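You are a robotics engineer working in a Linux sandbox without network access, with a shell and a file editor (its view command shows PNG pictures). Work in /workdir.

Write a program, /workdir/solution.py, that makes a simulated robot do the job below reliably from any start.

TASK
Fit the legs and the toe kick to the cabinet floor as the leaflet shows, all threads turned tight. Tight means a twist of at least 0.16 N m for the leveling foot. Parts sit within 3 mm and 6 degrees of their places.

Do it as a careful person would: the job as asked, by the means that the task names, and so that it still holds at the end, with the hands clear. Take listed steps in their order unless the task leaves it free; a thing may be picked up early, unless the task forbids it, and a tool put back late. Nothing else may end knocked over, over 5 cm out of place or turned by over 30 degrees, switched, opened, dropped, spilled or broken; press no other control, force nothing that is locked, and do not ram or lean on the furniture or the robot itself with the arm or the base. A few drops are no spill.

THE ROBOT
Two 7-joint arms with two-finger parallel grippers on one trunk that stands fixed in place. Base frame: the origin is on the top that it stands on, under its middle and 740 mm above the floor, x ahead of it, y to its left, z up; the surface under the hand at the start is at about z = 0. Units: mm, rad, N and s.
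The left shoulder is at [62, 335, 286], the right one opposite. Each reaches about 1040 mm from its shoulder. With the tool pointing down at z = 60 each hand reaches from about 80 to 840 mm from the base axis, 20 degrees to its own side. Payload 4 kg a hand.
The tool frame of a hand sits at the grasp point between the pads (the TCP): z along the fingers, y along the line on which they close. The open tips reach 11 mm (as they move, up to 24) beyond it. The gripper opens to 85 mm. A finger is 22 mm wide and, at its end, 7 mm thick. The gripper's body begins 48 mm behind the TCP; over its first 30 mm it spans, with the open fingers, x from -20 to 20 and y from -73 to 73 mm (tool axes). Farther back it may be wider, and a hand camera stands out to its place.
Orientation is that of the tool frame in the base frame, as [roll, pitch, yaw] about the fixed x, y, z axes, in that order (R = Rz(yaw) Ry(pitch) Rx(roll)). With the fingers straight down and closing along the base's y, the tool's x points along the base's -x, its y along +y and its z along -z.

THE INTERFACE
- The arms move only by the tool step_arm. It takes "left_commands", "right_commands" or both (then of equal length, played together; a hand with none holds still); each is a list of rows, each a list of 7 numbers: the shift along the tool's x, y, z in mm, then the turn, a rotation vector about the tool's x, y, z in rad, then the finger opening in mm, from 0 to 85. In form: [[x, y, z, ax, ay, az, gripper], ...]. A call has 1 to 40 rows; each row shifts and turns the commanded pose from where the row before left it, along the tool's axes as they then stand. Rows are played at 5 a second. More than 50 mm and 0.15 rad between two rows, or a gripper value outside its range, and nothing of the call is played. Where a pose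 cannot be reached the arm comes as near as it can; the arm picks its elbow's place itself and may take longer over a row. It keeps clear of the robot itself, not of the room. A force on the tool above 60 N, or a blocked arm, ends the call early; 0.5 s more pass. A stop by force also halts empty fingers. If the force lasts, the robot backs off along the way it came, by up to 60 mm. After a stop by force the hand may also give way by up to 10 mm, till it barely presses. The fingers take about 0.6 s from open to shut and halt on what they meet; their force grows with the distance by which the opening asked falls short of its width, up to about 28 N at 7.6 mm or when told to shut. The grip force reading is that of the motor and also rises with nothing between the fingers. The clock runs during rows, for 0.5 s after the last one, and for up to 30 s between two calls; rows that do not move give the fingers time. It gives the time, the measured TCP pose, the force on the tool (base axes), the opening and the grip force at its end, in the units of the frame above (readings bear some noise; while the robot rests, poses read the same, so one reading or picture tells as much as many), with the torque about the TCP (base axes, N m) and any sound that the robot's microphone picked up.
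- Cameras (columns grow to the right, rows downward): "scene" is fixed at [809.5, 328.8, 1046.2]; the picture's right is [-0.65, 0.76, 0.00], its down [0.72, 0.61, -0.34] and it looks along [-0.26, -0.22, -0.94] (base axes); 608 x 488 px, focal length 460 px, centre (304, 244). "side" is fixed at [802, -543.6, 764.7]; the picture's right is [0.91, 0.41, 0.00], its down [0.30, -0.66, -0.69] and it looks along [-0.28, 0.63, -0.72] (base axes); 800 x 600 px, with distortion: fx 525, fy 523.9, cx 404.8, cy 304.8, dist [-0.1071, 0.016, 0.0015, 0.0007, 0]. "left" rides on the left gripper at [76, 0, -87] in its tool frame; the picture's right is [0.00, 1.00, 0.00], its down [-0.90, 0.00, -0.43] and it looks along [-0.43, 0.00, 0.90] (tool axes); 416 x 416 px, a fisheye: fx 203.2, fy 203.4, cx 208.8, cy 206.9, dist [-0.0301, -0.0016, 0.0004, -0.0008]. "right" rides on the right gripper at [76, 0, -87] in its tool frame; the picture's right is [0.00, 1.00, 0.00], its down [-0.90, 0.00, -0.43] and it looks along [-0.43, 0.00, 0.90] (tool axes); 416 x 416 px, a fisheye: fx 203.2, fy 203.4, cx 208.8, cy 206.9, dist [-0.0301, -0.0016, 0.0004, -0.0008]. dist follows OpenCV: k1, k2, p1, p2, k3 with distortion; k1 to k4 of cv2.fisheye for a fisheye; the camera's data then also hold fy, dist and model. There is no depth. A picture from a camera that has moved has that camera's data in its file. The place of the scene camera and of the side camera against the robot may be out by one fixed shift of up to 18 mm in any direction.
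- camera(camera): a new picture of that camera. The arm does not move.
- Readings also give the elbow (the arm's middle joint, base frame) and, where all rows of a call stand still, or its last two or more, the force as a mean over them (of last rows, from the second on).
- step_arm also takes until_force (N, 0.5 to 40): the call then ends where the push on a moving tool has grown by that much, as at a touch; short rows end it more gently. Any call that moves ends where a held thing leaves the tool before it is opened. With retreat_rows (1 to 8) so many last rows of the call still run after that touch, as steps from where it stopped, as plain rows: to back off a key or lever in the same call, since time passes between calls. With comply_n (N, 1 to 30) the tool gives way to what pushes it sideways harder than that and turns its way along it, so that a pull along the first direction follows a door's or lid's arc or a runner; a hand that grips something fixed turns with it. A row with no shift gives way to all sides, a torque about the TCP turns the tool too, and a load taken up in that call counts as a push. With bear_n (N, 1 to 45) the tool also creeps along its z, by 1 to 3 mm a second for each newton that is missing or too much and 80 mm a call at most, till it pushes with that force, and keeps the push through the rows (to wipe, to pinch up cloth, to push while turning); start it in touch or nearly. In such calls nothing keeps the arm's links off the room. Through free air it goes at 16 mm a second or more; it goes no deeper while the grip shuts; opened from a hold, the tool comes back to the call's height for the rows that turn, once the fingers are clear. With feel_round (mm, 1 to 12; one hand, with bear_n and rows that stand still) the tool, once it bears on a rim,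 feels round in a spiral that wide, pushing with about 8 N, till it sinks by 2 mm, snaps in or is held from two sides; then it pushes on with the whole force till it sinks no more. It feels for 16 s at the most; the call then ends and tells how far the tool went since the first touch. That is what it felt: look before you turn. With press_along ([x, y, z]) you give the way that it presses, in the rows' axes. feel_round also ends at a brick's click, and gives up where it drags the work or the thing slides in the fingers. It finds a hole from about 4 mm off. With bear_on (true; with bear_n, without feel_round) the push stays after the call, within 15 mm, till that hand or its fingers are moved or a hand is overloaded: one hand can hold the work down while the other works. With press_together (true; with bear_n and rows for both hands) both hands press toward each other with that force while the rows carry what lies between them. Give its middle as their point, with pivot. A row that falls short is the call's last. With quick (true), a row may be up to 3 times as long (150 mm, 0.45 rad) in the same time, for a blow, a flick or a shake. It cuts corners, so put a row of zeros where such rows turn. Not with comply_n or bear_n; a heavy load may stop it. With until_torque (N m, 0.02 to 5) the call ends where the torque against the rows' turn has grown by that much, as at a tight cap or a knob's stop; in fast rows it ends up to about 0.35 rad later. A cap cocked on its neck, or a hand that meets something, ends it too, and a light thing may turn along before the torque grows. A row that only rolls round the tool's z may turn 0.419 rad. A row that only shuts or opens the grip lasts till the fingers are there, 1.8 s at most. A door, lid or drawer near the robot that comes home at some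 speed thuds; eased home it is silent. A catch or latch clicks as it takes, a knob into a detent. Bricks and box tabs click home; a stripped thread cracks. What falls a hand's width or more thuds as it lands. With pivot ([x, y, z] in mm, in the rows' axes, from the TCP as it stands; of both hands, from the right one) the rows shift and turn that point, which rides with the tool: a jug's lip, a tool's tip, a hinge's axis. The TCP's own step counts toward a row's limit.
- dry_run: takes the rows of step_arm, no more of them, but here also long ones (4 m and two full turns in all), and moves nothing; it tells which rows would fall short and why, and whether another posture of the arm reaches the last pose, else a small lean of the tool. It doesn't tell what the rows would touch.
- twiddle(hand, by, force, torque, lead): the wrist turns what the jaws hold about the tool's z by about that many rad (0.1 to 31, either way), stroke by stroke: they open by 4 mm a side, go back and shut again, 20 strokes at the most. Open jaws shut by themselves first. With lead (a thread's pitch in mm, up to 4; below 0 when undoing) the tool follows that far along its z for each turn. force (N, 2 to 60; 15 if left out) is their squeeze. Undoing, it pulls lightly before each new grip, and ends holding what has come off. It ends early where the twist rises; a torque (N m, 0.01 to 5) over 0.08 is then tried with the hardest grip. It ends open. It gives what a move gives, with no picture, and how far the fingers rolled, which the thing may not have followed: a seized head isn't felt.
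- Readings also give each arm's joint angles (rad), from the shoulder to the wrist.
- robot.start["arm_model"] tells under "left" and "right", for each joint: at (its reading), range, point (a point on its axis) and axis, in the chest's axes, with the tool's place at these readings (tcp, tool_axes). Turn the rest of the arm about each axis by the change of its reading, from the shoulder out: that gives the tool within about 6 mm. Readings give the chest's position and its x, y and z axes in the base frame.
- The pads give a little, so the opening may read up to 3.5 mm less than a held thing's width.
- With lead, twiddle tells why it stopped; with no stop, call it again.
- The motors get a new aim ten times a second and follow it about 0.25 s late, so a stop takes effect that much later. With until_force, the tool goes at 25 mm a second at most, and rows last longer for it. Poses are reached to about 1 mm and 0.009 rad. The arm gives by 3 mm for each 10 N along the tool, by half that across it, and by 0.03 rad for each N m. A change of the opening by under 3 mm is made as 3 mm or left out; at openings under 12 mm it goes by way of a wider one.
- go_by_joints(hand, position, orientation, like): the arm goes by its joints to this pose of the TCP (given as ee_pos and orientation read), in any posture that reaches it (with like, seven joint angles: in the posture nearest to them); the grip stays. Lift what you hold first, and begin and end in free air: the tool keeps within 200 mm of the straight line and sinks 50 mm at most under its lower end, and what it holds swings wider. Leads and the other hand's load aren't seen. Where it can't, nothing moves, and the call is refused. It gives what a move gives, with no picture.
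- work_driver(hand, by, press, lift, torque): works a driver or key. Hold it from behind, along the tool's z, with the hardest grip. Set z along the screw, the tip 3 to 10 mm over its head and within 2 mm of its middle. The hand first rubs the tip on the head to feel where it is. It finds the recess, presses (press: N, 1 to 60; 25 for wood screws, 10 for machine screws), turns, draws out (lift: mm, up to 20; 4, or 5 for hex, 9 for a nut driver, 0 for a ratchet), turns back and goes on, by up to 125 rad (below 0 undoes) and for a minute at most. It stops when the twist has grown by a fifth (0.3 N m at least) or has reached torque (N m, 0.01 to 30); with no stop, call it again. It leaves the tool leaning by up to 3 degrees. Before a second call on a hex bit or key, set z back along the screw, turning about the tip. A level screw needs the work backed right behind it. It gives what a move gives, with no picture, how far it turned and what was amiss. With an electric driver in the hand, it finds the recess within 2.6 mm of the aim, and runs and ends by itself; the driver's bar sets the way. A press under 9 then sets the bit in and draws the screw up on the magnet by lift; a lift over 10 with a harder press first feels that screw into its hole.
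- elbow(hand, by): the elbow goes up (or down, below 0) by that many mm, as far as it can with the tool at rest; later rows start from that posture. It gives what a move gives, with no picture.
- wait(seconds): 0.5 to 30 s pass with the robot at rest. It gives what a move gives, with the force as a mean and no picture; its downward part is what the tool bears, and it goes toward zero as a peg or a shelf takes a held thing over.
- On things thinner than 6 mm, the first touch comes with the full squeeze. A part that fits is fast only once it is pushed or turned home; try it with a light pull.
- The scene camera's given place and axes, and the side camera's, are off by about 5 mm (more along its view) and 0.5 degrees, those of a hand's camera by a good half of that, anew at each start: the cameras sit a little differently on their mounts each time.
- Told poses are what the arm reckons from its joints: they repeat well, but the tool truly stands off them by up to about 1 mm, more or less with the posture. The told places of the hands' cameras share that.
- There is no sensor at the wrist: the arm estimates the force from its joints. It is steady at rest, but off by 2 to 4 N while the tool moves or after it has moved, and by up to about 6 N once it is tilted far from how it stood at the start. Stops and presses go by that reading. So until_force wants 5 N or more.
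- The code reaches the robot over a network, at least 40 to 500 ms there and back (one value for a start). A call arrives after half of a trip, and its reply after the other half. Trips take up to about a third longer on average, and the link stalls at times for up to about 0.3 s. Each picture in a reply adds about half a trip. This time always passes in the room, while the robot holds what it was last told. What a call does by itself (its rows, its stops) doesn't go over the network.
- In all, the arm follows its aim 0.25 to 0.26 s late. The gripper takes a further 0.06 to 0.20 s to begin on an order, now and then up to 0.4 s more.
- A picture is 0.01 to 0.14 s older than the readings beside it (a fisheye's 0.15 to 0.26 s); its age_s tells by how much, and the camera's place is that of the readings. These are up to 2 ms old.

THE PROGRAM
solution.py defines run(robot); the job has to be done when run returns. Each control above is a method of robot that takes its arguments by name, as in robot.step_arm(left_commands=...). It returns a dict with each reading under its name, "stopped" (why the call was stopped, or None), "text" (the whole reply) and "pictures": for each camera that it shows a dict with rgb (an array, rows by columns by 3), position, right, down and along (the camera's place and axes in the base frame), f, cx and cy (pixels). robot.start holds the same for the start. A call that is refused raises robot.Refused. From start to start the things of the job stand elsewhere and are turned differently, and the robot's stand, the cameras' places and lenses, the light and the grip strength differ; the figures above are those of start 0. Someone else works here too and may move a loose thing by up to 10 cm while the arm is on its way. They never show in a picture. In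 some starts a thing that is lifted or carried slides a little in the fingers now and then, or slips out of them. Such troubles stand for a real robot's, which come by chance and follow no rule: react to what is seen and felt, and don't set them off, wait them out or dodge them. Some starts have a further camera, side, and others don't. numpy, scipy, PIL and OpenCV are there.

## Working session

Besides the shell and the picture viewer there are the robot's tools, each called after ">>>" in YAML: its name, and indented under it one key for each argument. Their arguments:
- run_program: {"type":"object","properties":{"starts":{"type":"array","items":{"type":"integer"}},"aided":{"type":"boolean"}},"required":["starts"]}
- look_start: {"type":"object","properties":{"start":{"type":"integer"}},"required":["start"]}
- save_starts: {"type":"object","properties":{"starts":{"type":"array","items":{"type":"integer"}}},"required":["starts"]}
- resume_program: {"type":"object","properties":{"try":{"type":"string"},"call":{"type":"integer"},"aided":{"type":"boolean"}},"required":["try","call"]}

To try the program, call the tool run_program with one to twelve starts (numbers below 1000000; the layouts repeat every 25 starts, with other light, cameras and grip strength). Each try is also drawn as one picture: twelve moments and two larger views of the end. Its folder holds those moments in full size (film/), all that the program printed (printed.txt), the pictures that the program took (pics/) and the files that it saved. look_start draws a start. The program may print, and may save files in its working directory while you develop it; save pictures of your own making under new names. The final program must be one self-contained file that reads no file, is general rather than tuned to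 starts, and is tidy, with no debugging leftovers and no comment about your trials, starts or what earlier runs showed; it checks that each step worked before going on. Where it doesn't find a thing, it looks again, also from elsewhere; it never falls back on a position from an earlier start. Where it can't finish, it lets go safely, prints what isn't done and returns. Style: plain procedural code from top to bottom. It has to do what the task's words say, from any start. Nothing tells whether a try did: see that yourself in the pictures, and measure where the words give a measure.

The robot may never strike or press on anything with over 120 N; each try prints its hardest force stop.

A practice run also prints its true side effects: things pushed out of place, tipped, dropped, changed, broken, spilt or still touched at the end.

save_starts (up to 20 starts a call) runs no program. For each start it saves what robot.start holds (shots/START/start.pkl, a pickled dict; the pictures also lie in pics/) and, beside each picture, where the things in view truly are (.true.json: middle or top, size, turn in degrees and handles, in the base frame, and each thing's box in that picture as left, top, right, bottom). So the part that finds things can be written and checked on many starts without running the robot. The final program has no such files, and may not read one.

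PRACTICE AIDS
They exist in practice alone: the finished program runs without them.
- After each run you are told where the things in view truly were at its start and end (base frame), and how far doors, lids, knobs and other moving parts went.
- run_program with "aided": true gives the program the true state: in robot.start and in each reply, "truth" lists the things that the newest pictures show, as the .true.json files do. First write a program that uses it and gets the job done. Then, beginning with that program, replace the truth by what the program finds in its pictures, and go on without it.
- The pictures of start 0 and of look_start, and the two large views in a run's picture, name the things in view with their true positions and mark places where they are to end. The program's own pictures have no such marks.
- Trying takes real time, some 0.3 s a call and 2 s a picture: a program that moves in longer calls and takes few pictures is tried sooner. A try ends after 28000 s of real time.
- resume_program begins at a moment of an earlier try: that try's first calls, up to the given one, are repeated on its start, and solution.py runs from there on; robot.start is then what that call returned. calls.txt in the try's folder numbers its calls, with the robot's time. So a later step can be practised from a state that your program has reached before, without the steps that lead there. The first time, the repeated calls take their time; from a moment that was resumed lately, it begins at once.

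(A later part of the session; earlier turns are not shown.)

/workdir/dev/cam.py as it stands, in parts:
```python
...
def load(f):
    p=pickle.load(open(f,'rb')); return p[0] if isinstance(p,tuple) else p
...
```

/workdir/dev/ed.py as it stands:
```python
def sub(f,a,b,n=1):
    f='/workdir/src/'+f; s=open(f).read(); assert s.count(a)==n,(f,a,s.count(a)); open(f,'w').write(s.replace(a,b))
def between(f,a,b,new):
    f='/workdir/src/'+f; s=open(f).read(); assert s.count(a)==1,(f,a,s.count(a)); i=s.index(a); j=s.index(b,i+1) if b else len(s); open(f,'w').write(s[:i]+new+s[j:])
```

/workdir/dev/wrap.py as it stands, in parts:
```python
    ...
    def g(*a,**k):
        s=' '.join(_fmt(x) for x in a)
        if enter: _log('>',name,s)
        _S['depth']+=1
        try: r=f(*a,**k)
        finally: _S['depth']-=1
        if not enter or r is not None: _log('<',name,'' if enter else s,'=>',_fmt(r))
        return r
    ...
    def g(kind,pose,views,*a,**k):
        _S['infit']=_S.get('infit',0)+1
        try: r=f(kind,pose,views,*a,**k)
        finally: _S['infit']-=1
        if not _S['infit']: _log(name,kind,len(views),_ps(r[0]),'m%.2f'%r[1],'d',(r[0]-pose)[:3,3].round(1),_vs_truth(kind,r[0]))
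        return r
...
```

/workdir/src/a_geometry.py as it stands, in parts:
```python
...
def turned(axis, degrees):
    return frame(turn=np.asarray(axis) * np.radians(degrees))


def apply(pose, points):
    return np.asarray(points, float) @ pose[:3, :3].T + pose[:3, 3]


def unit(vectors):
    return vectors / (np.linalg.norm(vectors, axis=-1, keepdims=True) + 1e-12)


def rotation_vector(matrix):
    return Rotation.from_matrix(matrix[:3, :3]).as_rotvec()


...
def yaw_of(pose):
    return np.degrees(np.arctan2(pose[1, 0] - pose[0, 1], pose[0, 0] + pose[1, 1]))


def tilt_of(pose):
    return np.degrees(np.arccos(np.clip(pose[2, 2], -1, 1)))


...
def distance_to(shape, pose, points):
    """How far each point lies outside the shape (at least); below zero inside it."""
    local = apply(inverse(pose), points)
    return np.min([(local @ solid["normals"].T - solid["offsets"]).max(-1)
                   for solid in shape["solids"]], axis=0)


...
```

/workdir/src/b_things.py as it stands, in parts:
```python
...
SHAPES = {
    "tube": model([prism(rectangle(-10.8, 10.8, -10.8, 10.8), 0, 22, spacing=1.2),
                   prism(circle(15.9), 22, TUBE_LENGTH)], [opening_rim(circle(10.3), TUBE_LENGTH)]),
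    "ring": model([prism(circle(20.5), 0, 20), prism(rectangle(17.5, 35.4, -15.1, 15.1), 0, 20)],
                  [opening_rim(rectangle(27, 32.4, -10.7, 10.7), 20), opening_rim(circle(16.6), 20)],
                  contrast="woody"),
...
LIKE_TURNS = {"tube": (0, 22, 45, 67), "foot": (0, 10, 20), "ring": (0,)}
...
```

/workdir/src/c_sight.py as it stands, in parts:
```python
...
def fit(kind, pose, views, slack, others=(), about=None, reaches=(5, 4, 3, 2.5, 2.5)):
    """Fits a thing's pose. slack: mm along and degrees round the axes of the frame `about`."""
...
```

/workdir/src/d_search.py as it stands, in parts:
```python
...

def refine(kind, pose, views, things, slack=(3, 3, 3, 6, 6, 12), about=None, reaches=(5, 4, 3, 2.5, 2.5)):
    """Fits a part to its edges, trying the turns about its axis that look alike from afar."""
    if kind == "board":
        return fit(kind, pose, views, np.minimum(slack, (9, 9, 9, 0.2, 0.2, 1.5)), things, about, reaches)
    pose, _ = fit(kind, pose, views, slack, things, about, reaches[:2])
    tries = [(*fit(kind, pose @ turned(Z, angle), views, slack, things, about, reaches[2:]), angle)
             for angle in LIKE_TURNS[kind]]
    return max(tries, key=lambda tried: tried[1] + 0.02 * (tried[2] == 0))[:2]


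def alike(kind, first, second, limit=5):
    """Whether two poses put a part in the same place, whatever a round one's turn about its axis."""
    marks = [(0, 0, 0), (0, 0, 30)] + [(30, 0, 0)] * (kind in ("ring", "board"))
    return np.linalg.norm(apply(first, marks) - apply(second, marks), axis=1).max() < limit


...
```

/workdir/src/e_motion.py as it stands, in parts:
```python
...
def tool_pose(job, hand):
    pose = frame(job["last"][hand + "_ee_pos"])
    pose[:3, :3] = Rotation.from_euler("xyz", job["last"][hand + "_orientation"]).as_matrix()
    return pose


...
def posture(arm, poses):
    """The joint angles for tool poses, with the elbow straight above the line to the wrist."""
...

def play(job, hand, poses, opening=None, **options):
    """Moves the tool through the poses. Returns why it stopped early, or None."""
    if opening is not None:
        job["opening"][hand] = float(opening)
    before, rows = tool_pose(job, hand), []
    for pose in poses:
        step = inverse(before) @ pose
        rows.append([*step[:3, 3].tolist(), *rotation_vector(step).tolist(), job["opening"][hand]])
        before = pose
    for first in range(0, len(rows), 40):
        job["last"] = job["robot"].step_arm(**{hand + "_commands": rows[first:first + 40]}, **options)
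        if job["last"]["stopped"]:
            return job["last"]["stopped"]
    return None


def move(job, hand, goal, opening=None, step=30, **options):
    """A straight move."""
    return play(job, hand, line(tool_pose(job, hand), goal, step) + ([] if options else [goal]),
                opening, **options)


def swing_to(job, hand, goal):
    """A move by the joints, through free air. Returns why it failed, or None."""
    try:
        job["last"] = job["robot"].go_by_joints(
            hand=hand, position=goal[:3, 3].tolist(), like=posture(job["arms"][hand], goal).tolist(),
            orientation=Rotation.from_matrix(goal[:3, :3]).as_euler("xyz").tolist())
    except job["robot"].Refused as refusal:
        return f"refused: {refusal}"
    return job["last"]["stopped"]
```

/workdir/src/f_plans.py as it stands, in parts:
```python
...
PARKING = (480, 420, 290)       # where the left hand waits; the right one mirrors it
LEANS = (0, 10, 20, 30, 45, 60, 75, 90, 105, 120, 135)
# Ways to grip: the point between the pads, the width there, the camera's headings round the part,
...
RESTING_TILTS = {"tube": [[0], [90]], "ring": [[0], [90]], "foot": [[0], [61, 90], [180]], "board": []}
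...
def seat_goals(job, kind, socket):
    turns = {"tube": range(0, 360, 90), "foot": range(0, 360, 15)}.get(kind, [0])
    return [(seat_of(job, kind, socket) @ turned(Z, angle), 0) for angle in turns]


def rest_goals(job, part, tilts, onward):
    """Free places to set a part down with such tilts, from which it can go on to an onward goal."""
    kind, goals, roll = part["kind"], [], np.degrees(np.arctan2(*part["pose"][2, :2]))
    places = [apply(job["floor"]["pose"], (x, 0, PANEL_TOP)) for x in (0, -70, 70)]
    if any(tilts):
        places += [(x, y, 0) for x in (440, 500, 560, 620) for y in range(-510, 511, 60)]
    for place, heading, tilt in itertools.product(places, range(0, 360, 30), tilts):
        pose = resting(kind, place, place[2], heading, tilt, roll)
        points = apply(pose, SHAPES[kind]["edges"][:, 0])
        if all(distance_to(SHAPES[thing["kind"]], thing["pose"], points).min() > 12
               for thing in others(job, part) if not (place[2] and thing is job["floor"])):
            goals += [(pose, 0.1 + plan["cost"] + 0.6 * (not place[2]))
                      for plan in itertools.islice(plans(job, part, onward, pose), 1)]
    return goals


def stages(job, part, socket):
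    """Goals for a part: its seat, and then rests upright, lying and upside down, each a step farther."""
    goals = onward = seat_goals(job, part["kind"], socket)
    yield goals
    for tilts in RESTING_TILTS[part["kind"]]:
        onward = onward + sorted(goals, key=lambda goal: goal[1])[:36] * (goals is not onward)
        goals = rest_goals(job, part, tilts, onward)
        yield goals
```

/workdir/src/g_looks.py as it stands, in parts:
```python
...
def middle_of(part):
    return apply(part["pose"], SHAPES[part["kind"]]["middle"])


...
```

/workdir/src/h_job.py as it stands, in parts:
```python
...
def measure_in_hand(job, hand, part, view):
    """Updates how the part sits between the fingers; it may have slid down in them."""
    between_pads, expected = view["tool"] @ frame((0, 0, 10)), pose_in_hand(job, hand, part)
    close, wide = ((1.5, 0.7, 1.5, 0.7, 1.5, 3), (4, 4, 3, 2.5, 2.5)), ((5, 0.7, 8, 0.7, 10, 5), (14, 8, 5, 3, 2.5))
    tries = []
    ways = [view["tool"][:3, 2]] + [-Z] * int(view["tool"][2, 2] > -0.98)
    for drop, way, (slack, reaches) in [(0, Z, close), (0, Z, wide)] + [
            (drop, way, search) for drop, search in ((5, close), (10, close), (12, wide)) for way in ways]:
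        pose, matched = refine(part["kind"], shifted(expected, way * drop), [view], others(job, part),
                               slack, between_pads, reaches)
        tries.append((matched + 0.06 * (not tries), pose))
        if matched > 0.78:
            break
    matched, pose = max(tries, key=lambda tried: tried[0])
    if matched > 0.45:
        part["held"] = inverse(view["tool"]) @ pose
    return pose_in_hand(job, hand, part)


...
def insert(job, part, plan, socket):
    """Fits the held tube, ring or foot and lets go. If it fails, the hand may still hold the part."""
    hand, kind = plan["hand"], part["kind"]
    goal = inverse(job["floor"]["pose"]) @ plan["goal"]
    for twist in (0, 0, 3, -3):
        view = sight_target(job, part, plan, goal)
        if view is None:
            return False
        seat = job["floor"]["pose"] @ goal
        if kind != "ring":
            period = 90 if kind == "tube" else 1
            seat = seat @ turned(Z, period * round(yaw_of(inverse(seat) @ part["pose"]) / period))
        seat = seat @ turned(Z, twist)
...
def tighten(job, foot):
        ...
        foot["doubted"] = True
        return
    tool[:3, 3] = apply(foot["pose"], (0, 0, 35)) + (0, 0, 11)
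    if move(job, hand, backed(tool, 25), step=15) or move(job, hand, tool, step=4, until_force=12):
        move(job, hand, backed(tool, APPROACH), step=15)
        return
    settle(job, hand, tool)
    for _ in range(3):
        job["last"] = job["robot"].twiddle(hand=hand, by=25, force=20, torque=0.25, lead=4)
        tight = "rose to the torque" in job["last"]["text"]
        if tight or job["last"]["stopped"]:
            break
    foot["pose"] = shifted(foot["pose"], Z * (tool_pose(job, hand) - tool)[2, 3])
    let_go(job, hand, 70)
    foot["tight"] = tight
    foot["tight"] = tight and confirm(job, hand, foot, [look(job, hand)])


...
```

```bash
cd /workdir; cat dev/wrap.py dev/lib.py dev/ed.py dev/lg.sh dev/ev.sh dev/t23.py dev/t25.py; ls runs dev
```

```text
# ======================================================================== development wrapper
import pickle as _pk, time as _tm, traceback as _tb
np.set_printoptions(precision=2, suppress=True, linewidth=200)
_NM={'cabinet floor':'floor','foot rack':'rack','leg stand':'stand','cabinet leg leaflet':'leaflet','toe kick board':'board','leg tube':'tube','leveling foot':'foot','toe kick ring':'ring'}
_S={'t':0,'truth':None,'depth':0,'n':0,'log':None,'rec':None,'job':None}
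def _log(*a):
    _S['log'].write('[%6.1f #%d] '%(_S['t'],_S['n'])+'  '*_S['depth']+' '.join(str(x) for x in a)+'\n'); _S['log'].flush()
def _ps(P): return '(%.1f %.1f %.1f|y%.1f t%.1f)'%(*P[:3,3],yaw_of(P),tilt_of(P))
def _vs_truth(kind,P):
    T=[o for o in (_S['truth'] or []) if _NM[o['name']]=={'sockets':'floor','hooks':'board'}.get(kind,kind)]
    if not T: return ''
    m=apply(P,SHAPES[{'sockets':'floor','hooks':'board'}.get(kind,kind)]['middle']); o=min(T,key=lambda o:np.linalg.norm(m-o['centre'])); per={'tube':90,'foot':30}.get(kind,360)
    return ' err%s dyaw %.1f truetilt %s'%((m-o['centre']).round(1),(yaw_of(P)+90-o['yaw']+per/2)%per-per/2,o.get('tilt'))
def _fmt(x):
    if isinstance(x,np.ndarray) and x.shape==(4,4): return _ps(x)
    if isinstance(x,dict):
        if 'robot' in x: _S['job']=x; return ''
        if 'grip' in x: return 'plan<%s w%.0f o%.0f cost%.1f lean%.0f>'%(x['hand'],x['width'],x['opening'],x['cost'],180-tilt_of(x['grip']))
        if 'kind' in x: return x['kind']+_ps(x['pose'])+(' m%.2f p%.2f'%(x['matched'],x['purity']) if 'matched' in x and _S.get('infit')==0 and _S.pop('full',0) else '')
        if 'rgb' in x: return 'view'
    if isinstance(x,(list,tuple)): return '['+' '.join(_fmt(y) for y in x)+']' if len(x)<5 else '[%d]'%len(x)
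    if isinstance(x,(float,np.floating)): return '%.2f'%x
    if callable(x): return 'fn'
    return str(x) if not isinstance(x,np.ndarray) or x.size<8 else 'arr'
def _trace(name,enter=True):
    f=globals()[name]
    def g(*a,**k):
        s=' '.join(_fmt(x) for x in a)
        if enter: _log('>',name,s)
        _S['depth']+=1
        try: r=f(*a,**k)
        finally: _S['depth']-=1
        if not enter or r is not None: _log('<',name,'' if enter else s,'=>',_fmt(r))
        return r
    globals()[name]=g
def _tracefit(name):
    f=globals()[name]
    def g(kind,pose,views,*a,**k):
        _S['infit']=_S.get('infit',0)+1
        try: r=f(kind,pose,views,*a,**k)
        finally: _S['infit']-=1
        if not _S['infit']: _log(name,kind,len(views),_ps(r[0]),'m%.2f'%r[1],'d',(r[0]-pose)[:3,3].round(1),_vs_truth(kind,r[0]))
        return r
    globals()[name]=g
def _traceid():
    f=identify
    def g(place,kinds,*a):
        _S['infit']=_S.get('infit',0)+1
        try: r=f(place,kinds,*a)
        finally: _S['infit']-=1
        _S['full']=1; _log('identify',place.round(),_fmt(r),_vs_truth(r['kind'],r['pose']) if r else ''); return r
    globals()['identify']=g
for _n in ('survey','search_near','inspect','take','insert','push_in','confirm','lay_down','set_down','tighten','hang_board','fit_part','calibrate_cameras'): _trace(_n)
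for _n in ('lower','measure_in_hand','choose','calibrate','find_big'): _trace(_n,False)
_tracefit('fit'); _tracefit('refine'); _traceid()
_travel=travel
def travel(job,hand,goal,*a,**k):
    r=_travel(job,hand,goal,*a,**k)
    if r: _log('TRAVEL FAILED',hand,_ps(goal),r)
    return r
class _Robot:
    def __init__(s,r): s.r=r; s.start=r.start; s.Refused=r.Refused; _pk.dump(r.start,_S['rec'])
    def __getattr__(s,name):
        def call(**k):
            _S['n']+=1
            try: r=getattr(s.r,name)(**k)
            except s.Refused as e:
                _log('REFUSED',name,e); _pk.dump((name,k,str(e)),_S['rec']); raise
            _pk.dump((name,k,r),_S['rec']); _S['rec'].flush()
            if name=='camera': _S['truth']=r.get('truth')
            t0=_S['t']; _S['t']=r.get('time',_S['t'])
            if name!='camera':
                h=k.get('hand') or ('left' if 'left_commands' in k else 'right')
                extra=[l for l in r['text'].split('\n') if l and not l.startswith(('left_','right_','chest','time','left joints','right joints'))]
                opts={a:b for a,b in k.items() if a in('until_force','feel_round','bear_n','by')}
                if r['stopped'] or extra or 'feel_round' in k or _S.get('verbose'):
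                    extra=[l.split('; the commanded')[0].replace('the force on the tool changed by as much as was asked','TOUCH') for l in extra]; _log('  *',name,h,opts,'p',np.array(r[h+'_ee_pos']),'F',np.array(r[h+'_force']),'w',r[h+'_grip_width'],'dt%.1f'%(_S['t']-t0),*extra)
            return r
        return call
_run=run
def run(robot):
    _S['log']=open('log.txt','w'); _S['rec']=open('rec.pkl','wb')
    try: _run(_Robot(robot))
    except SystemExit: pass
    except Exception: _log(_tb.format_exc()); print(_tb.format_exc()[-900:])
    print('time',_S['t'],'calls',_S['n'],'cpu',round(_tm.process_time()))
import os as _os
def _dumpjob(job):
    _pk.dump({k:v for k,v in job.items() if k!='robot'},open('job_%d.pkl'%_S['n'],'wb'))
def _saving(name):
    f=globals()[name]
    def g(job,*a,**k):
        if name=='hang_board': job['dev']=a
        _dumpjob(job); return f(job,*a,**k)
    globals()[name]=g
for _n in ('fit_part','tighten','hang_board'): _saving(_n)
_prepare=prepare
def prepare(robot):
    if robot.start.get('time',0)<1: return _prepare(robot)
    def gap(f):
        l=_pk.load(open(f,'rb'))['last']; return sum(np.abs(np.subtract(l[k],robot.start[k])).sum() for k in ('left_ee_pos','right_ee_pos'))+abs(l['time']-robot.start['time'])/10
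    f=min(['/workdir/runs/'+x for x in open('/workdir/dev/resume.txt').read().split()],key=gap); job=_pk.load(open(f,'rb')); job['robot']=robot; print('resume',f,round(gap(f),1))
    _S['n']=int(f.split('job_')[1][:-4]); _S['t']=robot.start['time']
    if 'experiment' in globals(): experiment(job); job['calibrated']=False
    return job
import glob,pickle,sys,time
for _f in sorted(glob.glob('/workdir/src/[a-z]_*.py')): exec(compile(open(_f).read(),_f,'exec'))
sys.path.insert(0,'/workdir/dev')
from cam import gam,grid
np.set_printoptions(precision=2,suppress=True,linewidth=200)
def loadview(f):
    p,t=pickle.load(open(f,'rb')); v=view_of(p,p['hand'],p['tool'],p['width']); v['truth']=t; v['name']=f.split('/')[-1][:-4]; return v
def loadrun(d):
    job={'mounts':{h:np.eye(4) for h in HANDS}}
    sv=[loadview(f) for f in sorted(glob.glob(d+'/sv_*.pkl'))]; cal=[loadview(f) for f in sorted(glob.glob(d+'/cal_*.pkl'))]
    job['wood']={h:wood_colour([v for v in sv if v['hand']==h]) for h in HANDS}
    for v in sv+cal: develop(job,v)
    T={}
    for v in sv+cal:
        for o in v['truth']: T.setdefault((o['name'],tuple(np.round(np.array(o['centre'])/30))),o)
    return job,sv,cal,list(T.values())
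RUNS=['/workdir/runs/012_start26']+sorted(glob.glob('/workdir/runs/013_*'))
def overlay(v,things,s=2,others=()):
    im=cv2.resize(gam(v['rgb'][...,::-1],0.7),None,fx=s,fy=s,interpolation=cv2.INTER_CUBIC)
    for k,T in things:
        P,o,_=outline(SHAPES[k],T,v,others)
        for a in project(v,apply(T,P)): cv2.circle(im,tuple(((a+.5)*s).astype(int)),1 if s>2 else 0,(0,255,0),-1)
    return im
def crop(im,v,p,s,size):
    c=(project(v,np.array(p,float))*s).astype(int).clip(size//2,int(416*s)-size//2); return im[c[1]-size//2:c[1]+size//2,c[0]-size//2:c[0]+size//2]
def records(d):
    f=open(glob.glob(f'/workdir/runs/*{d}*/rec.pkl')[-1] if not d.startswith('/') else d+'/rec.pkl','rb'); L=[]
    try:
        while True: L.append(pickle.load(f))
    except (EOFError,pickle.UnpicklingError): pass
    return L
def recviews(d):
    """views by call number"""
    L=records(d); job={'last':L[0]}; V={}
    for n,(name,k,r) in enumerate(L[1:],1):
        if isinstance(r,str): continue
        if name=='camera':
            h=k['camera']; V[n]=view_of(r['pictures'][h],h,tool_pose(job,h),job['last'][h+'_grip_width']); V[n]['truth']=r.get('truth')
        else: job['last']=r
    return V
def recjob(d):
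    V=recviews(d); L=list(V.values()); sv=L[:20]
    job={'mounts':{h:np.eye(4) for h in HANDS},'wood':{h:wood_colour([v for v in sv if v['hand']==h]) for h in HANDS}}
    for v in L[:30]: develop(job,v)
    F,q=find_big('floor',sv)
    for h in HANDS: calibrate(job,h,F,[v for v in L[:30] if v['hand']==h])
    for v in L: develop(job,v)
    job['F']=F
    return job,V
def loadjob(d,n=None):
    f=sorted(glob.glob(f'/workdir/runs/*{d}*/job_{n or "*"}.pkl'),key=lambda f:int(f.split('job_')[1][:-4]))[-1]
    return pickle.load(open(f,'rb'))
def sub(f,a,b,n=1):
    f='/workdir/src/'+f; s=open(f).read(); assert s.count(a)==n,(f,a,s.count(a)); open(f,'w').write(s.replace(a,b))
def between(f,a,b,new):
    f='/workdir/src/'+f; s=open(f).read(); assert s.count(a)==1,(f,a,s.count(a)); i=s.index(a); j=s.index(b,i+1) if b else len(s); open(f,'w').write(s[:i]+new+s[j:])
#!/bin/sh
# lg.sh run from_t to_t [width]
awk -v a=$2 -v b=$3 '{t=substr($0,2,6)+0} t>=a&&t<=b' /workdir/runs/*$1/log.txt | grep -v "find_big\|fit rack\|fit stand\|fit leaflet\|> push_in\|< measure_in\|> confirm\|> insert\|> take\|fit sockets.* m0\.[5-9]" | sed 's/truetilt/tt/; s/step_arm //; s/stopped in row/row/; s/ (\(left\|right\) hand)//; s/< lower.*) \([0-9] [0-9]* =>\)/lower \1/; s/  */ /g; s/\[ /[/g' | cut -c1-${4:-170}
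#!/bin/sh
# notable events of runs
for d in /workdir/runs/$1_*; do echo "== $(basename $d)"; grep -E "left the tool|REFUSED|TRAVEL FAILED|< take => False|< insert => False|< confirm => False|hang_board => False|> survey|> search_near|> lay_down|> set_down|thud|crack|Traceback" $d/log.txt | sed 's/  */ /g; s/; the commanded.*//' | grep -v "TRAVEL FAILED.*left the tool" | tail -n +2 | cut -c1-${2:-110} | head -${3:-14}; done
from t7 import *
from t16 import solve_part
import t16
def free(job,p,pose):
    pts=apply(pose,SHAPES[p['kind']]['edges'][:,0])
    return all(distance_to(SHAPES[t['kind']],t['pose'],pts).min()>-0.5 for t in others(job,p))
if sys.argv[1]=='layouts':
  for s in map(int,sys.argv[2:]):
    job=world(s); out=f'{s}:'
    for kind,socks in (('tube',[0,2,1,3]),('ring',[1,0]),('foot',[1,3,0,2]),('board',[0])):
        for p in sorted([t for t in job['things'] if t['kind']==kind],key=lambda p:tilt_of(p['pose'])):
            so=socks.pop(0); at=p['pose'][:2,3].round(); tl=round(tilt_of(p['pose'])); r=solve_part(job,p,so)
            if not r.startswith(' [L0') or ' 0>0' not in r and float(r.split(' c')[1].split()[0])>4: out+=f' {kind}{at}t{tl}{r}'
            p['pose']=shifted(seat_of(job,kind,so),-12*Z*(kind=='foot')); p['socket']=so
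    print(out,flush=True)
else:
  kind=sys.argv[1]; tilt=int(sys.argv[2]); rng=np.random.default_rng(int(sys.argv[3]))
  for trial in range(int(sys.argv[4])):
    s=rng.integers(25); job=world(s); n=rng.integers(NEEDED[kind]); order=[0,2,1,3] if kind!='ring' else [1,0]
    for k in NEEDED:
        for i,p in enumerate([t for t in job['things'] if t['kind']==k]):
            if k==kind and i==n: break
            so=(order if k!='ring' else [1,0])[i]; p['pose']=shifted(seat_of(job,k,so),-12*Z*(k=='foot')); p['socket']=so
        if k==kind: break
    o=p['pose'][:3,3]
    while True:
        place=o+(job['floor']['pose'][:3,3]-o)*rng.choice([0,rng.uniform(0,1.2)])+rng.normal(0,45,3)
        pose=resting(kind,place,top_below(job['things'],place),rng.uniform(0,360),tilt,rng.uniform(0,360) if kind!='ring' else -9)
        if free(job,p,pose) and place[0]<700: break
    p['pose']=pose
    if len(sys.argv)>5:
        if str(trial) in sys.argv[5:]: pickle.dump((job,p,order[n]),open(f'/tmp/case_{kind}_{trial}.pkl','wb'))
        continue
    print(s,n,place[:2].round(),top_below(job['things'],place),solve_part(job,p,order[n]),flush=True)
from lib import *
import re
SHAPES['tenon']=model([prism(rectangle(-10.8,10.8,-10.8,10.8),0,22,spacing=1.0)]); SHAPES['barrel']=model([prism(circle(15.9),22,90)]); DARK_PARTS['barrel']='barrel'
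def tenon(pose,views,things):
    T=[fit('tenon',pose@turned(Z,a),views,(0.3,0.3,0.5,0.01,0.01,8),things+[{'kind':'barrel','pose':pose}],pose,(3,2.5,2.5)) for a in range(0,90,15)]
    return T
cases=[]
for d in sorted(glob.glob('/workdir/runs/022_*')):
    log=open(d+'/log.txt').read(); V=recviews(d); J={int(f.split('job_')[1][:-4]):f for f in glob.glob(d+'/job_*.pkl')}; seen=set()
    for m in re.finditer(r'#(\d+)\]\s+refine tube (\d) \((\S+) (\S+) (\S+)\|y(\S+) t(\S+)\) m(\S+) .*dyaw (\S+) truetilt (\S+)',log):
        n,k=int(m[1]),int(m[2]); x,y,z,yaw,tl,mm,dy=map(float,m.groups()[2:9])
        if tl>5 or n in seen or (k==2 and z>2.5): continue
        seen.add(n); job=pickle.load(open(J[max(j for j in J if j<n)],'rb')); vs=[develop(job,V[i]) for i in sorted(V) if i<=n][-k:]
        P=frame((x,y,z))@turned(Z,yaw); things=[t for t in job['things'] if not(t['kind']=='tube' and 'socket' not in t)]
        P,_=fit('tube',P,vs,(1,1,1,1.5,1.5,0.01),things)
        cases.append((d[-2:],n,k,P,[{a:b for a,b in v.items() if a in('camera','dist','focal','centre','light','bright','free','rgb')} for v in vs],things,yaw-dy,dy))
pickle.dump(cases,open('/tmp/tenon.pkl','wb'))
for r,n,k,P,vs,things,ty,dy in cases:
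    T=tenon(P,vs,things); e=[(yaw_of(Q)-ty+45)%90-45 for Q,_ in T]; ms=[m for _,m in T]; b=np.argmax(ms); rival=max([m for m,x in zip(ms,e) if abs((x-e[b]+45)%90-45)>8]+[0])
    off=max(np.degrees(np.arccos(unit(v['camera'][:3,3]-P[:3,3])@P[:3,2])) for v in vs)
    if abs(e[b])>2.5 or abs(dy)>2.5: print(r,n,k,'off%d'%off,'old %.0f'%dy,'new %.0f'%e[b],'m%.2f rival %.2f'%(ms[b],rival))
print(len(cases))
dev:
base.py
cam.py
cams.pkl
d1.py
d2.py
dims.py
e1.py
e2.py
e3.py
e4.py
e5.py
e6.py
e7.py
ed.py
ev.sh
lg.sh
lib.py
mont.py
p1.py
resume.txt
t1.py
t10.py
t11.py
t12.py
t13.py
t14.py
t15.py
t16.py
t17.py
t18.py
t19.py
t2.py
t20.py
t21.py
t22.py
t23.py
t24.py
t25.py
t3.py
t4.py
t5.py
t6.py
t7.py
t8.py
t9.py
wrap.py
x1.py
x1run.py
x2run.py
x3.py

runs:
003_start3
004_start0
005_start0
006_start0
007_start2
008_start7
009_start13
009_start9
010_start13
012_start26
013_start28
013_start29
013_start39
013_start44
013_start46
013_start49
014_start26
015_start25
016_start25
017_start25
017_start26
017_start27
017_start30
017_start31
017_start32
018_start27
019_start27
020_start27
021_start27
022_start25
022_start26
022_start28
022_start33
022_start34
022_start36
022_start39
022_start43
022_start44
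022_start45
022_start49
022_start52
```

```bash
cd /workdir/dev; cat t7.py t16.py; grep -h "fit stand" ../runs/022_*/log.txt | cut -c1-150 | head -30; python3 - <<'E'
import json,glob
for s in range(25):
    T={}
    for f in glob.glob(f'/workdir/shots/{s}/pics/*.true.json'):
        d=json.load(open(f)); d=d if isinstance(d,list) else d.get('things',d)
        for o in d: T[(o['name'],tuple(round(c) for c in o['centre']))]=o
    st=[o for o in T.values() if o['name']=='leg stand']
    if st: print(s,st[0]['yaw'],[(round((o['yaw']-st[0]['yaw']+45)%90-45,1),round(o['centre'][2]),o.get('tilt')) for o in T.values() if o['name']=='leg tube'])
E
```

```text
from lib import *
import json
NM={'cabinet floor':'floor','foot rack':'rack','leg stand':'stand','cabinet leg leaflet':'leaflet','toe kick board':'board','leg tube':'tube','leveling foot':'foot','toe kick ring':'ring'}
def world(s):
    st=pickle.load(open(f'/workdir/shots/{s}/start.pkl','rb')); T={}
    for f in glob.glob(f'/workdir/shots/{s}/pics/*.true.json'):
        for o in json.load(open(f))['things']: T[(o['name'],tuple(o['centre']))]=o
    things=[{'kind':'arm base','pose':frame((60,s*330,0))} for s in(1,-1)]
    rng=np.random.default_rng(s)
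    for o in T.values():
        k=NM[o['name']]; c=np.array(o['centre']); tl=o.get('tilt',0)
        P=turned(Z,o['yaw']-90)
        if tl: P=turned(Z,rng.uniform(0,360))@turned(X,tl)@turned(Z,15 if k=='foot' else 0)
        P=frame(c)@P@frame(-SHAPES[k]['middle'])
        if k in('floor','rack','stand','leaflet'): P[2,3]=0
        things.append({'kind':k,'pose':P})
    job={'arms':{h:arm_of(st,h) for h in HANDS},'things':things,'floor':[t for t in things if t['kind']=='floor'][0],'last':{}}
    return job
def setpose(job,h,P,q):
    job['last'][h+'_ee_pos']=P[:3,3]; job['last'][h+'_orientation']=Rotation.from_matrix(P[:3,:3]).as_euler('xyz'); job['last'][h+'_joint angles']=q
def park(job,h):
    P=pointing_down((480,SIDE[h]*420,290)); setpose(job,h,P,posture(job['arms'][h],P)); assert np.abs(forward(job['arms'][h],joints_of(job,h))-P).max()<8
def go(job,h,G,op,load=None,tag=''):
    if op and next(routes(job,h,G,op,load),None) is None: print('      NO ROUTE',tag,tool_pose(job,h)[:3,3],G[:3,3],joints_of(job,h))
    q=posture(job['arms'][h],G); assert np.abs(forward(job['arms'][h],q)-G).max()<12 or not np.isfinite(strain(job['arms'][h],G)),(q,G)
    setpose(job,h,G,q)
def lean(P): return round(180-tilt_of(P))
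if __name__=='__main__':
  for s in map(int,sys.argv[1:]):
    job=world(s); t=time.time(); out=f'{s}:'
    for kind,socks in (('tube',[0,2,1,3]),('ring',[1,0]),('foot',[1,3,0,2]),('board',[0])):
        out+=' | '+kind
        for so in socks:
          for attempt in range(4):
            for h in HANDS: park(job,h)
            parts=[p for p in job['things'] if p['kind']==kind and 'socket' not in p]
            opts=[(pl,p) for p in parts for pl in itertools.islice(plans(job,p,seat_goals(job,kind,so)),1)]; direct=bool(opts)
            if not opts: opts=[(pl,p) for p in parts for pl in itertools.islice(plans(job,p,rest_goals(job,p,[0],seat_goals(job,kind,so))),1)]
            if not opts: out+=' NONE'; break
            pl,p=min(opts,key=lambda o:o[0]['cost']); h=pl['hand']; take=p['pose']@pl['grip']; put=pl['goal']@pl['grip']
            taken=[]
            for i in range(2):
                place=apply(p['pose'],(-14,(105,-105)[i],52) if kind=='board' else SHAPES[kind]['middle'])
                v=next(viewpoints(job,h,place,taken if kind!='board' else [],p),None)
                if v is None: print('      NO VIEW',kind,place); continue
                go(job,h,v,85,tag='look'); taken.append({'camera':v@frame((76,0,-87))})
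            go(job,h,backed(take,60),pl['opening'],tag='pre'); go(job,h,take,0); p['held']=inverse(pl['grip'])
            go(job,h,shifted(take,Z*80),0); go(job,h,hover_over(put,kind) if kind!='board' else shifted(put,(12,0,40)),pl['width'],p,tag='hover '+kind); go(job,h,put,0); p['pose']=pl['goal']
            go(job,h,backed(put,60),0); j3=joints_of(job,h)[2]; go(job,h,pointing_down((480,SIDE[h]*420,290)),85,tag='park')
            out+=f" {h[0]}{lean(take)}>{lean(put)}"+('' if direct else f'(re{round(tilt_of(pl["goal"]))})')+(f'!j3={j3:.1f}' if abs(j3)>.6 else '')+('w' if pl['width']>50 else '')
            if direct:
                p['socket']=so
                if kind=='foot': p['pose']=shifted(p['pose'],-12*Z)
                break
    print(out,round(time.time()-t))
from lib import *
def lean(P): return round(180-tilt_of(P))
def solve_part(job,p,socket):
    out=''
    for step in range(5):
        t=time.time(); pl=None
        for lvl,goals in enumerate(stages(job,p,socket)):
            pl=next(plans(job,p,goals),None) if goals else None
            if pl: break
        if not pl: return out+' NONE %ds'%(time.time()-t)
        out+=' [L%d %s %d>%d c%.1f t%d@%d,%d %ds]'%(lvl,pl['hand'][0],lean(p['pose']@pl['grip']),lean(pl['goal']@pl['grip']),pl['cost'],tilt_of(pl['goal']),*pl['goal'][:2,3],time.time()-t)
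        if lvl==0: return out
        p['pose']=frame(rng.normal(0,3,3)*(1,1,0))@frame(pl['goal'][:3,3],Z*rng.normal(0,.05))@frame(-pl['goal'][:3,3])@pl['goal']@turned(Z,rng.normal(0,7))
    return out+' LOOP'
rng=np.random.default_rng(0)
if __name__=='__main__':
  job=loadjob('017_start26',193)
  p=[t for t in job['things'] if t['kind']=='tube' and 'socket' not in t and abs(t['pose'][1,3])<50][0]
  print([(t['kind'],t.get('socket')) for t in job['things'] if t['kind']=='tube'])
  for hd in range(0,360,45):
    p['pose']=resting('tube',job['floor']['pose'][:3,3],18,hd,90,rng.uniform(0,90))
    print(hd,solve_part(job,p,3),flush=True)
[ 170.5 #64]     fit stand 20 (510.7 -269.7 -0.0|y0.0 t0.0) m0.67 d [ 0.7  0.3 -0. ]  err[ 0.7  0.3 -0. ] dyaw 0.0 truetilt 0
[ 145.0 #64]     fit stand 20 (510.7 -320.8 -0.0|y179.9 t0.0) m0.73 d [ 0.7 -0.8 -0. ]  err[ 0.7 -0.8 -0. ] dyaw 179.9 truetilt 0
[ 153.9 #64]     fit stand 20 (510.7 -321.3 -0.0|y0.0 t0.0) m0.67 d [ 0.7 -1.3 -0. ]  err[ 0.7 -1.3 -0. ] dyaw 0.0 truetilt 0
[ 157.6 #64]     fit stand 20 (510.0 -320.4 -0.0|y-0.1 t0.0) m0.68 d [ 0.  -0.4 -0. ]  err[ 0.  -0.4 -0. ] dyaw -0.1 truetilt 0
[ 151.0 #64]     fit stand 20 (508.8 -269.6 -0.0|y0.1 t0.0) m0.66 d [-1.2  0.4 -0. ]  err[-1.2  0.4 -0. ] dyaw 0.1 truetilt 0
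[ 144.9 #64]     fit stand 20 (460.1 -320.5 -0.0|y0.0 t0.0) m0.61 d [ 0.1 -0.5 -0. ]  err[ 0.1 -0.5 -0. ] dyaw 0.0 truetilt 0
[ 149.2 #64]     fit stand 20 (502.4 -296.2 -0.0|y4.0 t0.0) m0.72 d [-2.6 -1.2 -0. ]  err[-0.6 -1.2 -0. ] dyaw 0.0 truetilt 0
[1358.5 #461]       fit stand 16 (502.6 -295.9 -0.0|y4.2 t0.0) m0.72 d [-2.4 -0.9 -0. ]  err[-0.4 -0.9 -0. ] dyaw 0.2 truetilt 0
[1473.5 #503]       fit stand 20 (502.5 -295.9 -0.0|y4.1 t0.0) m0.74 d [-2.5 -0.9 -0. ]  err[-0.5 -0.9 -0. ] dyaw 0.1 truetilt 0
[ 153.1 #64]     fit stand 20 (511.0 -319.8 -0.0|y0.1 t0.0) m0.70 d [ 1.   0.2 -0. ]  err[ 1.   0.2 -0. ] dyaw 0.1 truetilt 0
[ 164.5 #64]     fit stand 20 (510.3 -270.3 -0.0|y-0.1 t0.0) m0.71 d [ 0.3 -0.3 -0. ]  err[ 0.3 -0.3 -0. ] dyaw -0.1 truetilt 0
[ 164.0 #64]     fit stand 20 (517.3 -329.6 -0.0|y175.2 t0.0) m0.63 d [ 2.3  0.4 -0. ]  err[-0.7 -0.6 -0. ] dyaw -179.8 truetilt 0
[ 158.7 #64]     fit stand 20 (460.5 -269.9 -0.0|y0.1 t0.0) m0.71 d [ 0.5  0.1 -0. ]  err[ 0.5  0.1 -0. ] dyaw 0.1 truetilt 0
[ 322.1 #122]       fit stand 16 (460.5 -269.8 -0.0|y0.0 t0.0) m0.70 d [ 0.5  0.2 -0. ]  err[ 0.5  0.2 -0. ] dyaw 0.0 truetilt 0
[ 486.1 #187]       fit stand 20 (460.3 -269.7 -0.0|y-0.0 t0.0) m0.66 d [ 0.3  0.3 -0. ]  err[ 0.3  0.3 -0. ] dyaw -0.0 truetilt 0
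[ 655.9 #253]       fit stand 20 (460.4 -269.8 -0.0|y0.1 t0.0) m0.68 d [ 0.4  0.2 -0. ]  err[ 0.4  0.2 -0. ] dyaw 0.1 truetilt 0
[ 822.5 #321]       fit stand 20 (460.5 -269.4 -0.0|y0.1 t0.0) m0.69 d [ 0.5  0.6 -0. ]  err[ 0.5  0.6 -0. ] dyaw 0.1 truetilt 0
[ 939.3 #359]       fit stand 18 (460.5 -269.7 -0.0|y-0.0 t0.0) m0.73 d [ 0.5  0.3 -0. ]  err[ 0.5  0.3 -0. ] dyaw -0.0 truetilt 0
[1061.0 #401]       fit stand 20 (460.5 -269.8 -0.0|y0.0 t0.0) m0.75 d [ 0.5  0.2 -0. ]  err[ 0.5  0.2 -0. ] dyaw 0.0 truetilt 0
[1176.5 #437]       fit stand 17 (460.6 -269.8 -0.0|y0.0 t0.0) m0.76 d [ 0.6  0.2 -0. ]  err[ 0.6  0.2 -0. ] dyaw 0.0 truetilt 0
[1299.0 #479]       fit stand 20 (460.5 -269.8 -0.0|y0.0 t0.0) m0.71 d [ 0.5  0.2 -0. ]  err[ 0.5  0.2 -0. ] dyaw 0.0 truetilt 0
[1422.7 #521]       fit stand 20 (460.5 -269.9 -0.0|y0.0 t0.0) m0.70 d [ 0.5  0.1 -0. ]  err[ 0.5  0.1 -0. ] dyaw 0.0 truetilt 0
[ 147.9 #64]     fit stand 20 (464.0 -257.9 -0.0|y0.2 t0.0) m0.70 d [-1.   2.1 -0. ]  err[-0.  -0.9 -0. ] dyaw 0.2 truetilt 0
0 90.0 [(4.0, 45, 0), (11.0, 45, 0), (0.0, 49, 0), (4.0, 45, 0)]
1 90.0 [(-27.0, 45, 0), (31.0, 45, 0), (0.0, 49, 0), (6.0, 16, 90)]
2 90.0 [(18.0, 45, 0), (4.0, 45, 0), (0.0, 49, 0), (11.0, 45, 0)]
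3 90.0 [(30.0, 45, 0), (12.0, 45, 0), (0.0, 49, 0), (-39.0, 45, 0)]
4 90.0 [(-7.0, 45, 0), (-26.0, 45, 0), (0.0, 49, 0), (10.0, 45, 0)]
5 90.0 [(11.0, 45, 0), (-41.0, 45, 0), (0.0, 49, 0), (16.0, 45, 0)]
6 90.0 [(-22.0, 45, 0), (23.0, 45, 0), (0.0, 49, 0), (14.0, 45, 0)]
7 90.0 [(9.0, 45, 0), (-36.0, 45, 0), (0.0, 49, 0), (24.0, 45, 0)]
8 90.0 [(34.0, 45, 0), (-11.0, 45, 0), (0.0, 49, 0), (9.0, 45, 0)]
9 90.0 [(6.0, 45, 0), (0.0, 49, 0), (0.0, 49, 0), (-29.0, 45, 0)]
10 90.0 [(-6.0, 45, 0), (29.0, 45, 0), (0.0, 49, 0), (-21.0, 45, 0)]
11 90.0 [(32.0, 45, 0), (1.0, 45, 0), (0.0, 49, 0), (15.0, 45, 0)]
12 91.0 [(19.0, 45, 0), (27.0, 45, 0), (0.0, 49, 0), (-36.0, 45, 0)]
13 90.0 [(-13.0, 45, 0), (-4.0, 45, 0), (0.0, 49, 0), (-42.0, 45, 0)]
14 94.0 [(7.0, 45, 0), (-14.0, 45, 0), (0.0, 49, 0), (9.0, 45, 0)]
15 90.0 [(21.0, 45, 0), (7.0, 45, 0), (0.0, 49, 0), (3.0, 45, 0)]
16 90.0 [(20.0, 45, 0), (-31.0, 45, 0), (0.0, 49, 0), (40.0, 45, 0)]
17 90.0 [(20.0, 45, 0), (-37.0, 45, 0), (0.0, 49, 0), (-39.0, 45, 0)]
18 90.0 [(32.0, 45, 0), (14.0, 45, 0), (0.0, 49, 0), (10.0, 45, 0)]
19 90.0 [(-22.0, 45, 0), (-17.0, 45, 0), (0.0, 49, 0), (-37.0, 45, 0)]
20 85.0 [(-14.0, 45, 0), (-8.0, 45, 0), (0.0, 49, 0), (13.0, 45, 0)]
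21 90.0 [(-26.0, 45, 0), (44.0, 45, 0), (0.0, 49, 0), (-6.0, 45, 0)]
22 90.0 [(27.0, 45, 0), (-45.0, 45, 0), (0.0, 49, 0), (29.0, 45, 0)]
23 90.0 [(-45.0, 45, 0), (31.0, 45, 0), (0.0, 49, 0), (-3.0, 45, 0)]
24 90.0 [(30.0, 45, 0), (20.0, 45, 0), (0.0, 49, 0), (2.0, 45, 0)]
```

```bash
cd /workdir/dev; cat > /tmp/e1.py <<'E'
import sys; sys.path.insert(0,'/workdir/dev')
from ed import *
# --- tube yaw
between('d_search.py','def refine(','def alike(','''def turned_like(pose, other):
    """The pose, turned about its own axis as the other one is."""
    return pose @ turned(Z, yaw_of(inverse(pose) @ other))


def refine(kind, pose, views, things, slack=(3, 3, 3, 6, 6, 12), about=None, reaches=(5, 4, 3, 2.5, 2.5)):
    """Fits a part to its edges, trying the turns about its axis that look alike from afar."""
    if kind == "board":
        return fit(kind, pose, views, np.minimum(slack, (9, 9, 9, 0.2, 0.2, 1.5)), things, about, reaches)
    pose, _ = fit(kind, pose, views, slack, things, about, reaches[:2])
    tries = [(*fit(kind, pose @ turned(Z, angle), views, slack, things, about, reaches[2:]), angle)
             for angle in LIKE_TURNS[kind]]
    pose, matched, _ = max(tries, key=lambda tried: tried[1] + 0.02 * (tried[2] == 0))
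    for stand in things:        # its square holes hide a tenon, but they also tell how it is turned
        if ((kind, stand["kind"]) == ("tube", "stand") and tilt_of(pose) < 10
                and distance_to(SHAPES["stand"], stand["pose"], apply(pose, [(0, 0, 6)]))[0] < -4):
            pose = turned_like(pose, stand["pose"])
    return pose, matched


''')
sub('h_job.py','''    if matched > 0.45:
        part["held"] = inverse(view["tool"]) @ pose
''','''    if part["kind"] == "tube" and unit((view["camera"] - pose)[:3, 3]) @ pose[:3, 2] > 0.85:
        pose = turned_like(pose, expected)      # seen from behind, the barrel hides the tenon
    if matched > 0.45:
        part["held"] = inverse(view["tool"]) @ pose
''')
sub('h_job.py','for twist in (0, 0, 3, -3):','for twist in (0, 0, 6, -6, 12, -12) if kind == "tube" else (0, 0, 2, -2):')
# --- upside down
sub('f_plans.py','LEANS = (0, 10, 20, 30, 45, 60, 75, 90, 105, 120, 135)','LEANS = (0, 10, 20, *range(30, 181, 15))')
between('f_plans.py','def stages(',None,'''def cheapest(goals, tilts, count):
    """The best goals of each tilt."""
    goals = sorted(goals, key=lambda goal: goal[1])
    return [goal for tilt in tilts for goal in [g for g in goals if abs(tilt_of(g[0]) - tilt) < 1][:count]]


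def stages(job, part, socket):
    """Goals for a part: its seat, and then rests upright, lying and upside down, each a step farther."""
    onward = seat_goals(job, part["kind"], socket)
    yield onward
    for tilts in RESTING_TILTS[part["kind"]]:
        goals = rest_goals(job, part, tilts, onward)
        onward = onward + cheapest(goals, tilts, 36 // len(tilts))
        if any(tilts) and tilt_of(part["pose"]) > 150:      # it can be laid down on any of its sides
            goals = [(pose @ turned(Z, angle), cost) for pose, cost in cheapest(goals, tilts, 30)
                     for angle in range(0, 360, 30)]
        yield goals
''')
sub('f_plans.py','for y in range(-510, 511, 60)]','for y in range(-495, 496, 55)]')
# --- refusals
between('e_motion.py','def play(','def move(','''def order(job, control, **arguments):
    """Gives the robot an order. Returns why it was refused or stopped early, or None."""
    try:
        job["last"] = getattr(job["robot"], control)(**arguments)
    except job["robot"].Refused as refusal:
        return f"refused: {refusal}"
    return job["last"]["stopped"]


def play(job, hand, poses, opening=None, **options):
    """Moves the tool through the poses. Returns why it stopped early, or None."""
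    if opening is not None:
        job["opening"][hand] = float(opening)
    before, rows, stop = tool_pose(job, hand), [], None
    for pose in poses:
        step = inverse(before) @ pose
        rows.append([*step[:3, 3].tolist(), *rotation_vector(step).tolist(), job["opening"][hand]])
        before = pose
    for first in range(0, len(rows), 40):
        stop = stop or order(job, "step_arm", **{hand + "_commands": rows[first:first + 40]}, **options)
    return stop


''')
between('e_motion.py','def swing_to(',None,'''def swing_to(job, hand, goal):
    """A move by the joints, through free air. Returns why it failed, or None."""
    return order(job, "go_by_joints", hand=hand, position=goal[:3, 3].tolist(),
                 orientation=Rotation.from_matrix(goal[:3, :3]).as_euler("xyz").tolist(),
                 like=posture(job["arms"][hand], goal).tolist())
''')
sub('h_job.py','''        job["last"] = job["robot"].twiddle(hand=hand, by=25, force=20, torque=0.25, lead=4)
        tight = "rose to the torque" in job["last"]["text"]
        if tight or job["last"]["stopped"]:
''','''        stop = order(job, "twiddle", hand=hand, by=25, force=20, torque=0.25, lead=4)
        tight = "rose to the torque" in job["last"]["text"]
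        if tight or stop:
''')
E
python3 /tmp/e1.py; (timeout 550 python3 t23.py foot 180 1 8 > /tmp/f180.txt 2>&1 &); timeout 550 python3 t23.py tube 90 1 16 > /tmp/t90.txt 2>&1; cat /tmp/f180.txt /tmp/t90.txt
```

```text
11 2 [ 428. -364.] 20  [L0 r 45>45 c6.9 t0@512,-136 0s]
3 1 [ 698. -450.] 0  [L0 r 60>30 c6.7 t0@447,60 0s]
18 0 [ 501. -116.] 18  [L1 l 31>60 c8.4 t0@499,-51 2s] [L0 r 0>0 c0.0 t0@569,55 0s]
6 2 [465. -34.] 18  [L0 r 45>45 c6.6 t0@547,-82 0s]
21 1 [486. -55.] 18  [L1 l 45>45 c7.6 t0@547,-35 2s] [L0 r 0>0 c0.0 t0@407,72 0s]
22 0 [ 494. -456.] 0  NONE 13s
22 3 [467.  19.] 18  [L1 r 33>60 c7.8 t0@426,-38 2s] [L0 r 0>0 c0.0 t0@418,-143 0s]
7 0 [ 339. -217.] 0  [L1 r 31>60 c7.0 t0@574,-25 2s] [L0 r 0>0 c0.1 t0@576,80 0s]
4 2 [ 513. -466.] 0  [L2 r 21>21 c8.9 t90@635,-9 15s] [L0 l 45>45 c6.3 t0@599,-137 0s]
12 2 [587. 125.] 18  NONE 18s
4 2 [ 433. -344.] 20  [L0 r 45>45 c7.4 t0@599,-137 0s]
9 2 [512. -49.] 18  [L1 r 32>60 c7.4 t0@440,30 2s] [L0 l 0>0 c0.1 t0@582,-75 0s]
4 1 [473. -11.] 18  [L0 l 45>45 c8.6 t0@455,73 0s]
6 0 [ 536. -447.] 0  [L1 r 30>60 c7.4 t0@534,21 2s] [L0 l 0>0 c0.0 t0@525,125 0s]
19 1 [ 229. -374.] 0  [L0 r 46>45 c6.2 t0@428,124 0s]
14 1 [ 646. -225.] 0  [L1 r 45>45 c6.2 t0@440,-20 2s] [L0 r 0>0 c0.0 t0@438,85 0s]
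```

```bash
cd /workdir/dev; sleep 200; cat /tmp/f180.txt; cat t24.py; python3 t23.py tube 90 1 16 5 9; python3 - <<'E'
from lib import *
ims=[]
for c in (5,9):
    job,p,so=pickle.load(open(f'/tmp/case_tube_{c}.pkl','rb'))
    im=np.full((700,700,3),255,np.uint8); m=middle_of(p)
    for t in job['things']:
        S=SHAPES[t['kind']]
        for a,b in S['spans']:
            P=apply(t['pose'],S['hull'][a:b]); q=np.c_[350-(P[:,1]-m[1])*1.5,350-(P[:,0]-m[0])*1.5].astype(np.int32)
            cv2.polylines(im,[cv2.convexHull(q)],True,(0,0,255) if t is p else (0,0,0),1)
    ims.append(im)
cv2.imwrite('/workdir/v.png',np.hstack(ims))
E
```

```text
11 2 [406. 261.] 34  [L2 l 45>45 c12.4 t90@620,-254 90s] [L0 r 46>45 c5.7 t0@512,-136 0s]
3 2 [229. 286.] 0  [L2 l 45>45 c13.1 t90@570,476 54s] [L0 l 45>45 c5.3 t0@591,-150 0s]
3 1 [565. 293.] 34  [L2 l 60>30 c12.7 t90@630,476 49s] [L0 l 45>45 c5.6 t0@447,60 0s]
10 0 [402. -74.] 18  [L2 r 60>30 c12.9 t90@549,-513 42s] [L0 r 46>45 c5.7 t0@582,85 0s]
from t7 import *
job,p,so=pickle.load(open(sys.argv[1],'rb')); kind=p['kind']; things=others(job,p)
pts=apply(p['pose'],SHAPES[kind]['edges'][:,0])
print(p['pose'][:3,2],[(t['kind'],distance_to(SHAPES[t['kind']],t['pose'],pts).min().round()) for t in things if distance_to(SHAPES[t['kind']],t['pose'],pts).min()<60])
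grips,widths,gc=grips_of(kind); takes=p['pose']@grips
for h in HANDS:
    c=gc+lean_cost(takes,62)+reach_cost(job,h,takes,backed(takes,60),shifted(takes,Z*80)); I=[i for i in np.argsort(c) if np.isfinite(c[i])]
    ok=[i for i in I if free_opening(takes[i],widths[i],p,things,1.4)]
    print(h,len(I),len(ok),[(lean(takes[i]),widths[i]) for i in ok[:8]])
if len(sys.argv)>2:
    for g in stages(job,p,so): print(len(g),sorted({tuple(apply(P,SHAPES[kind]['middle'])[:2].round()) for P,c in g})[:12])
```

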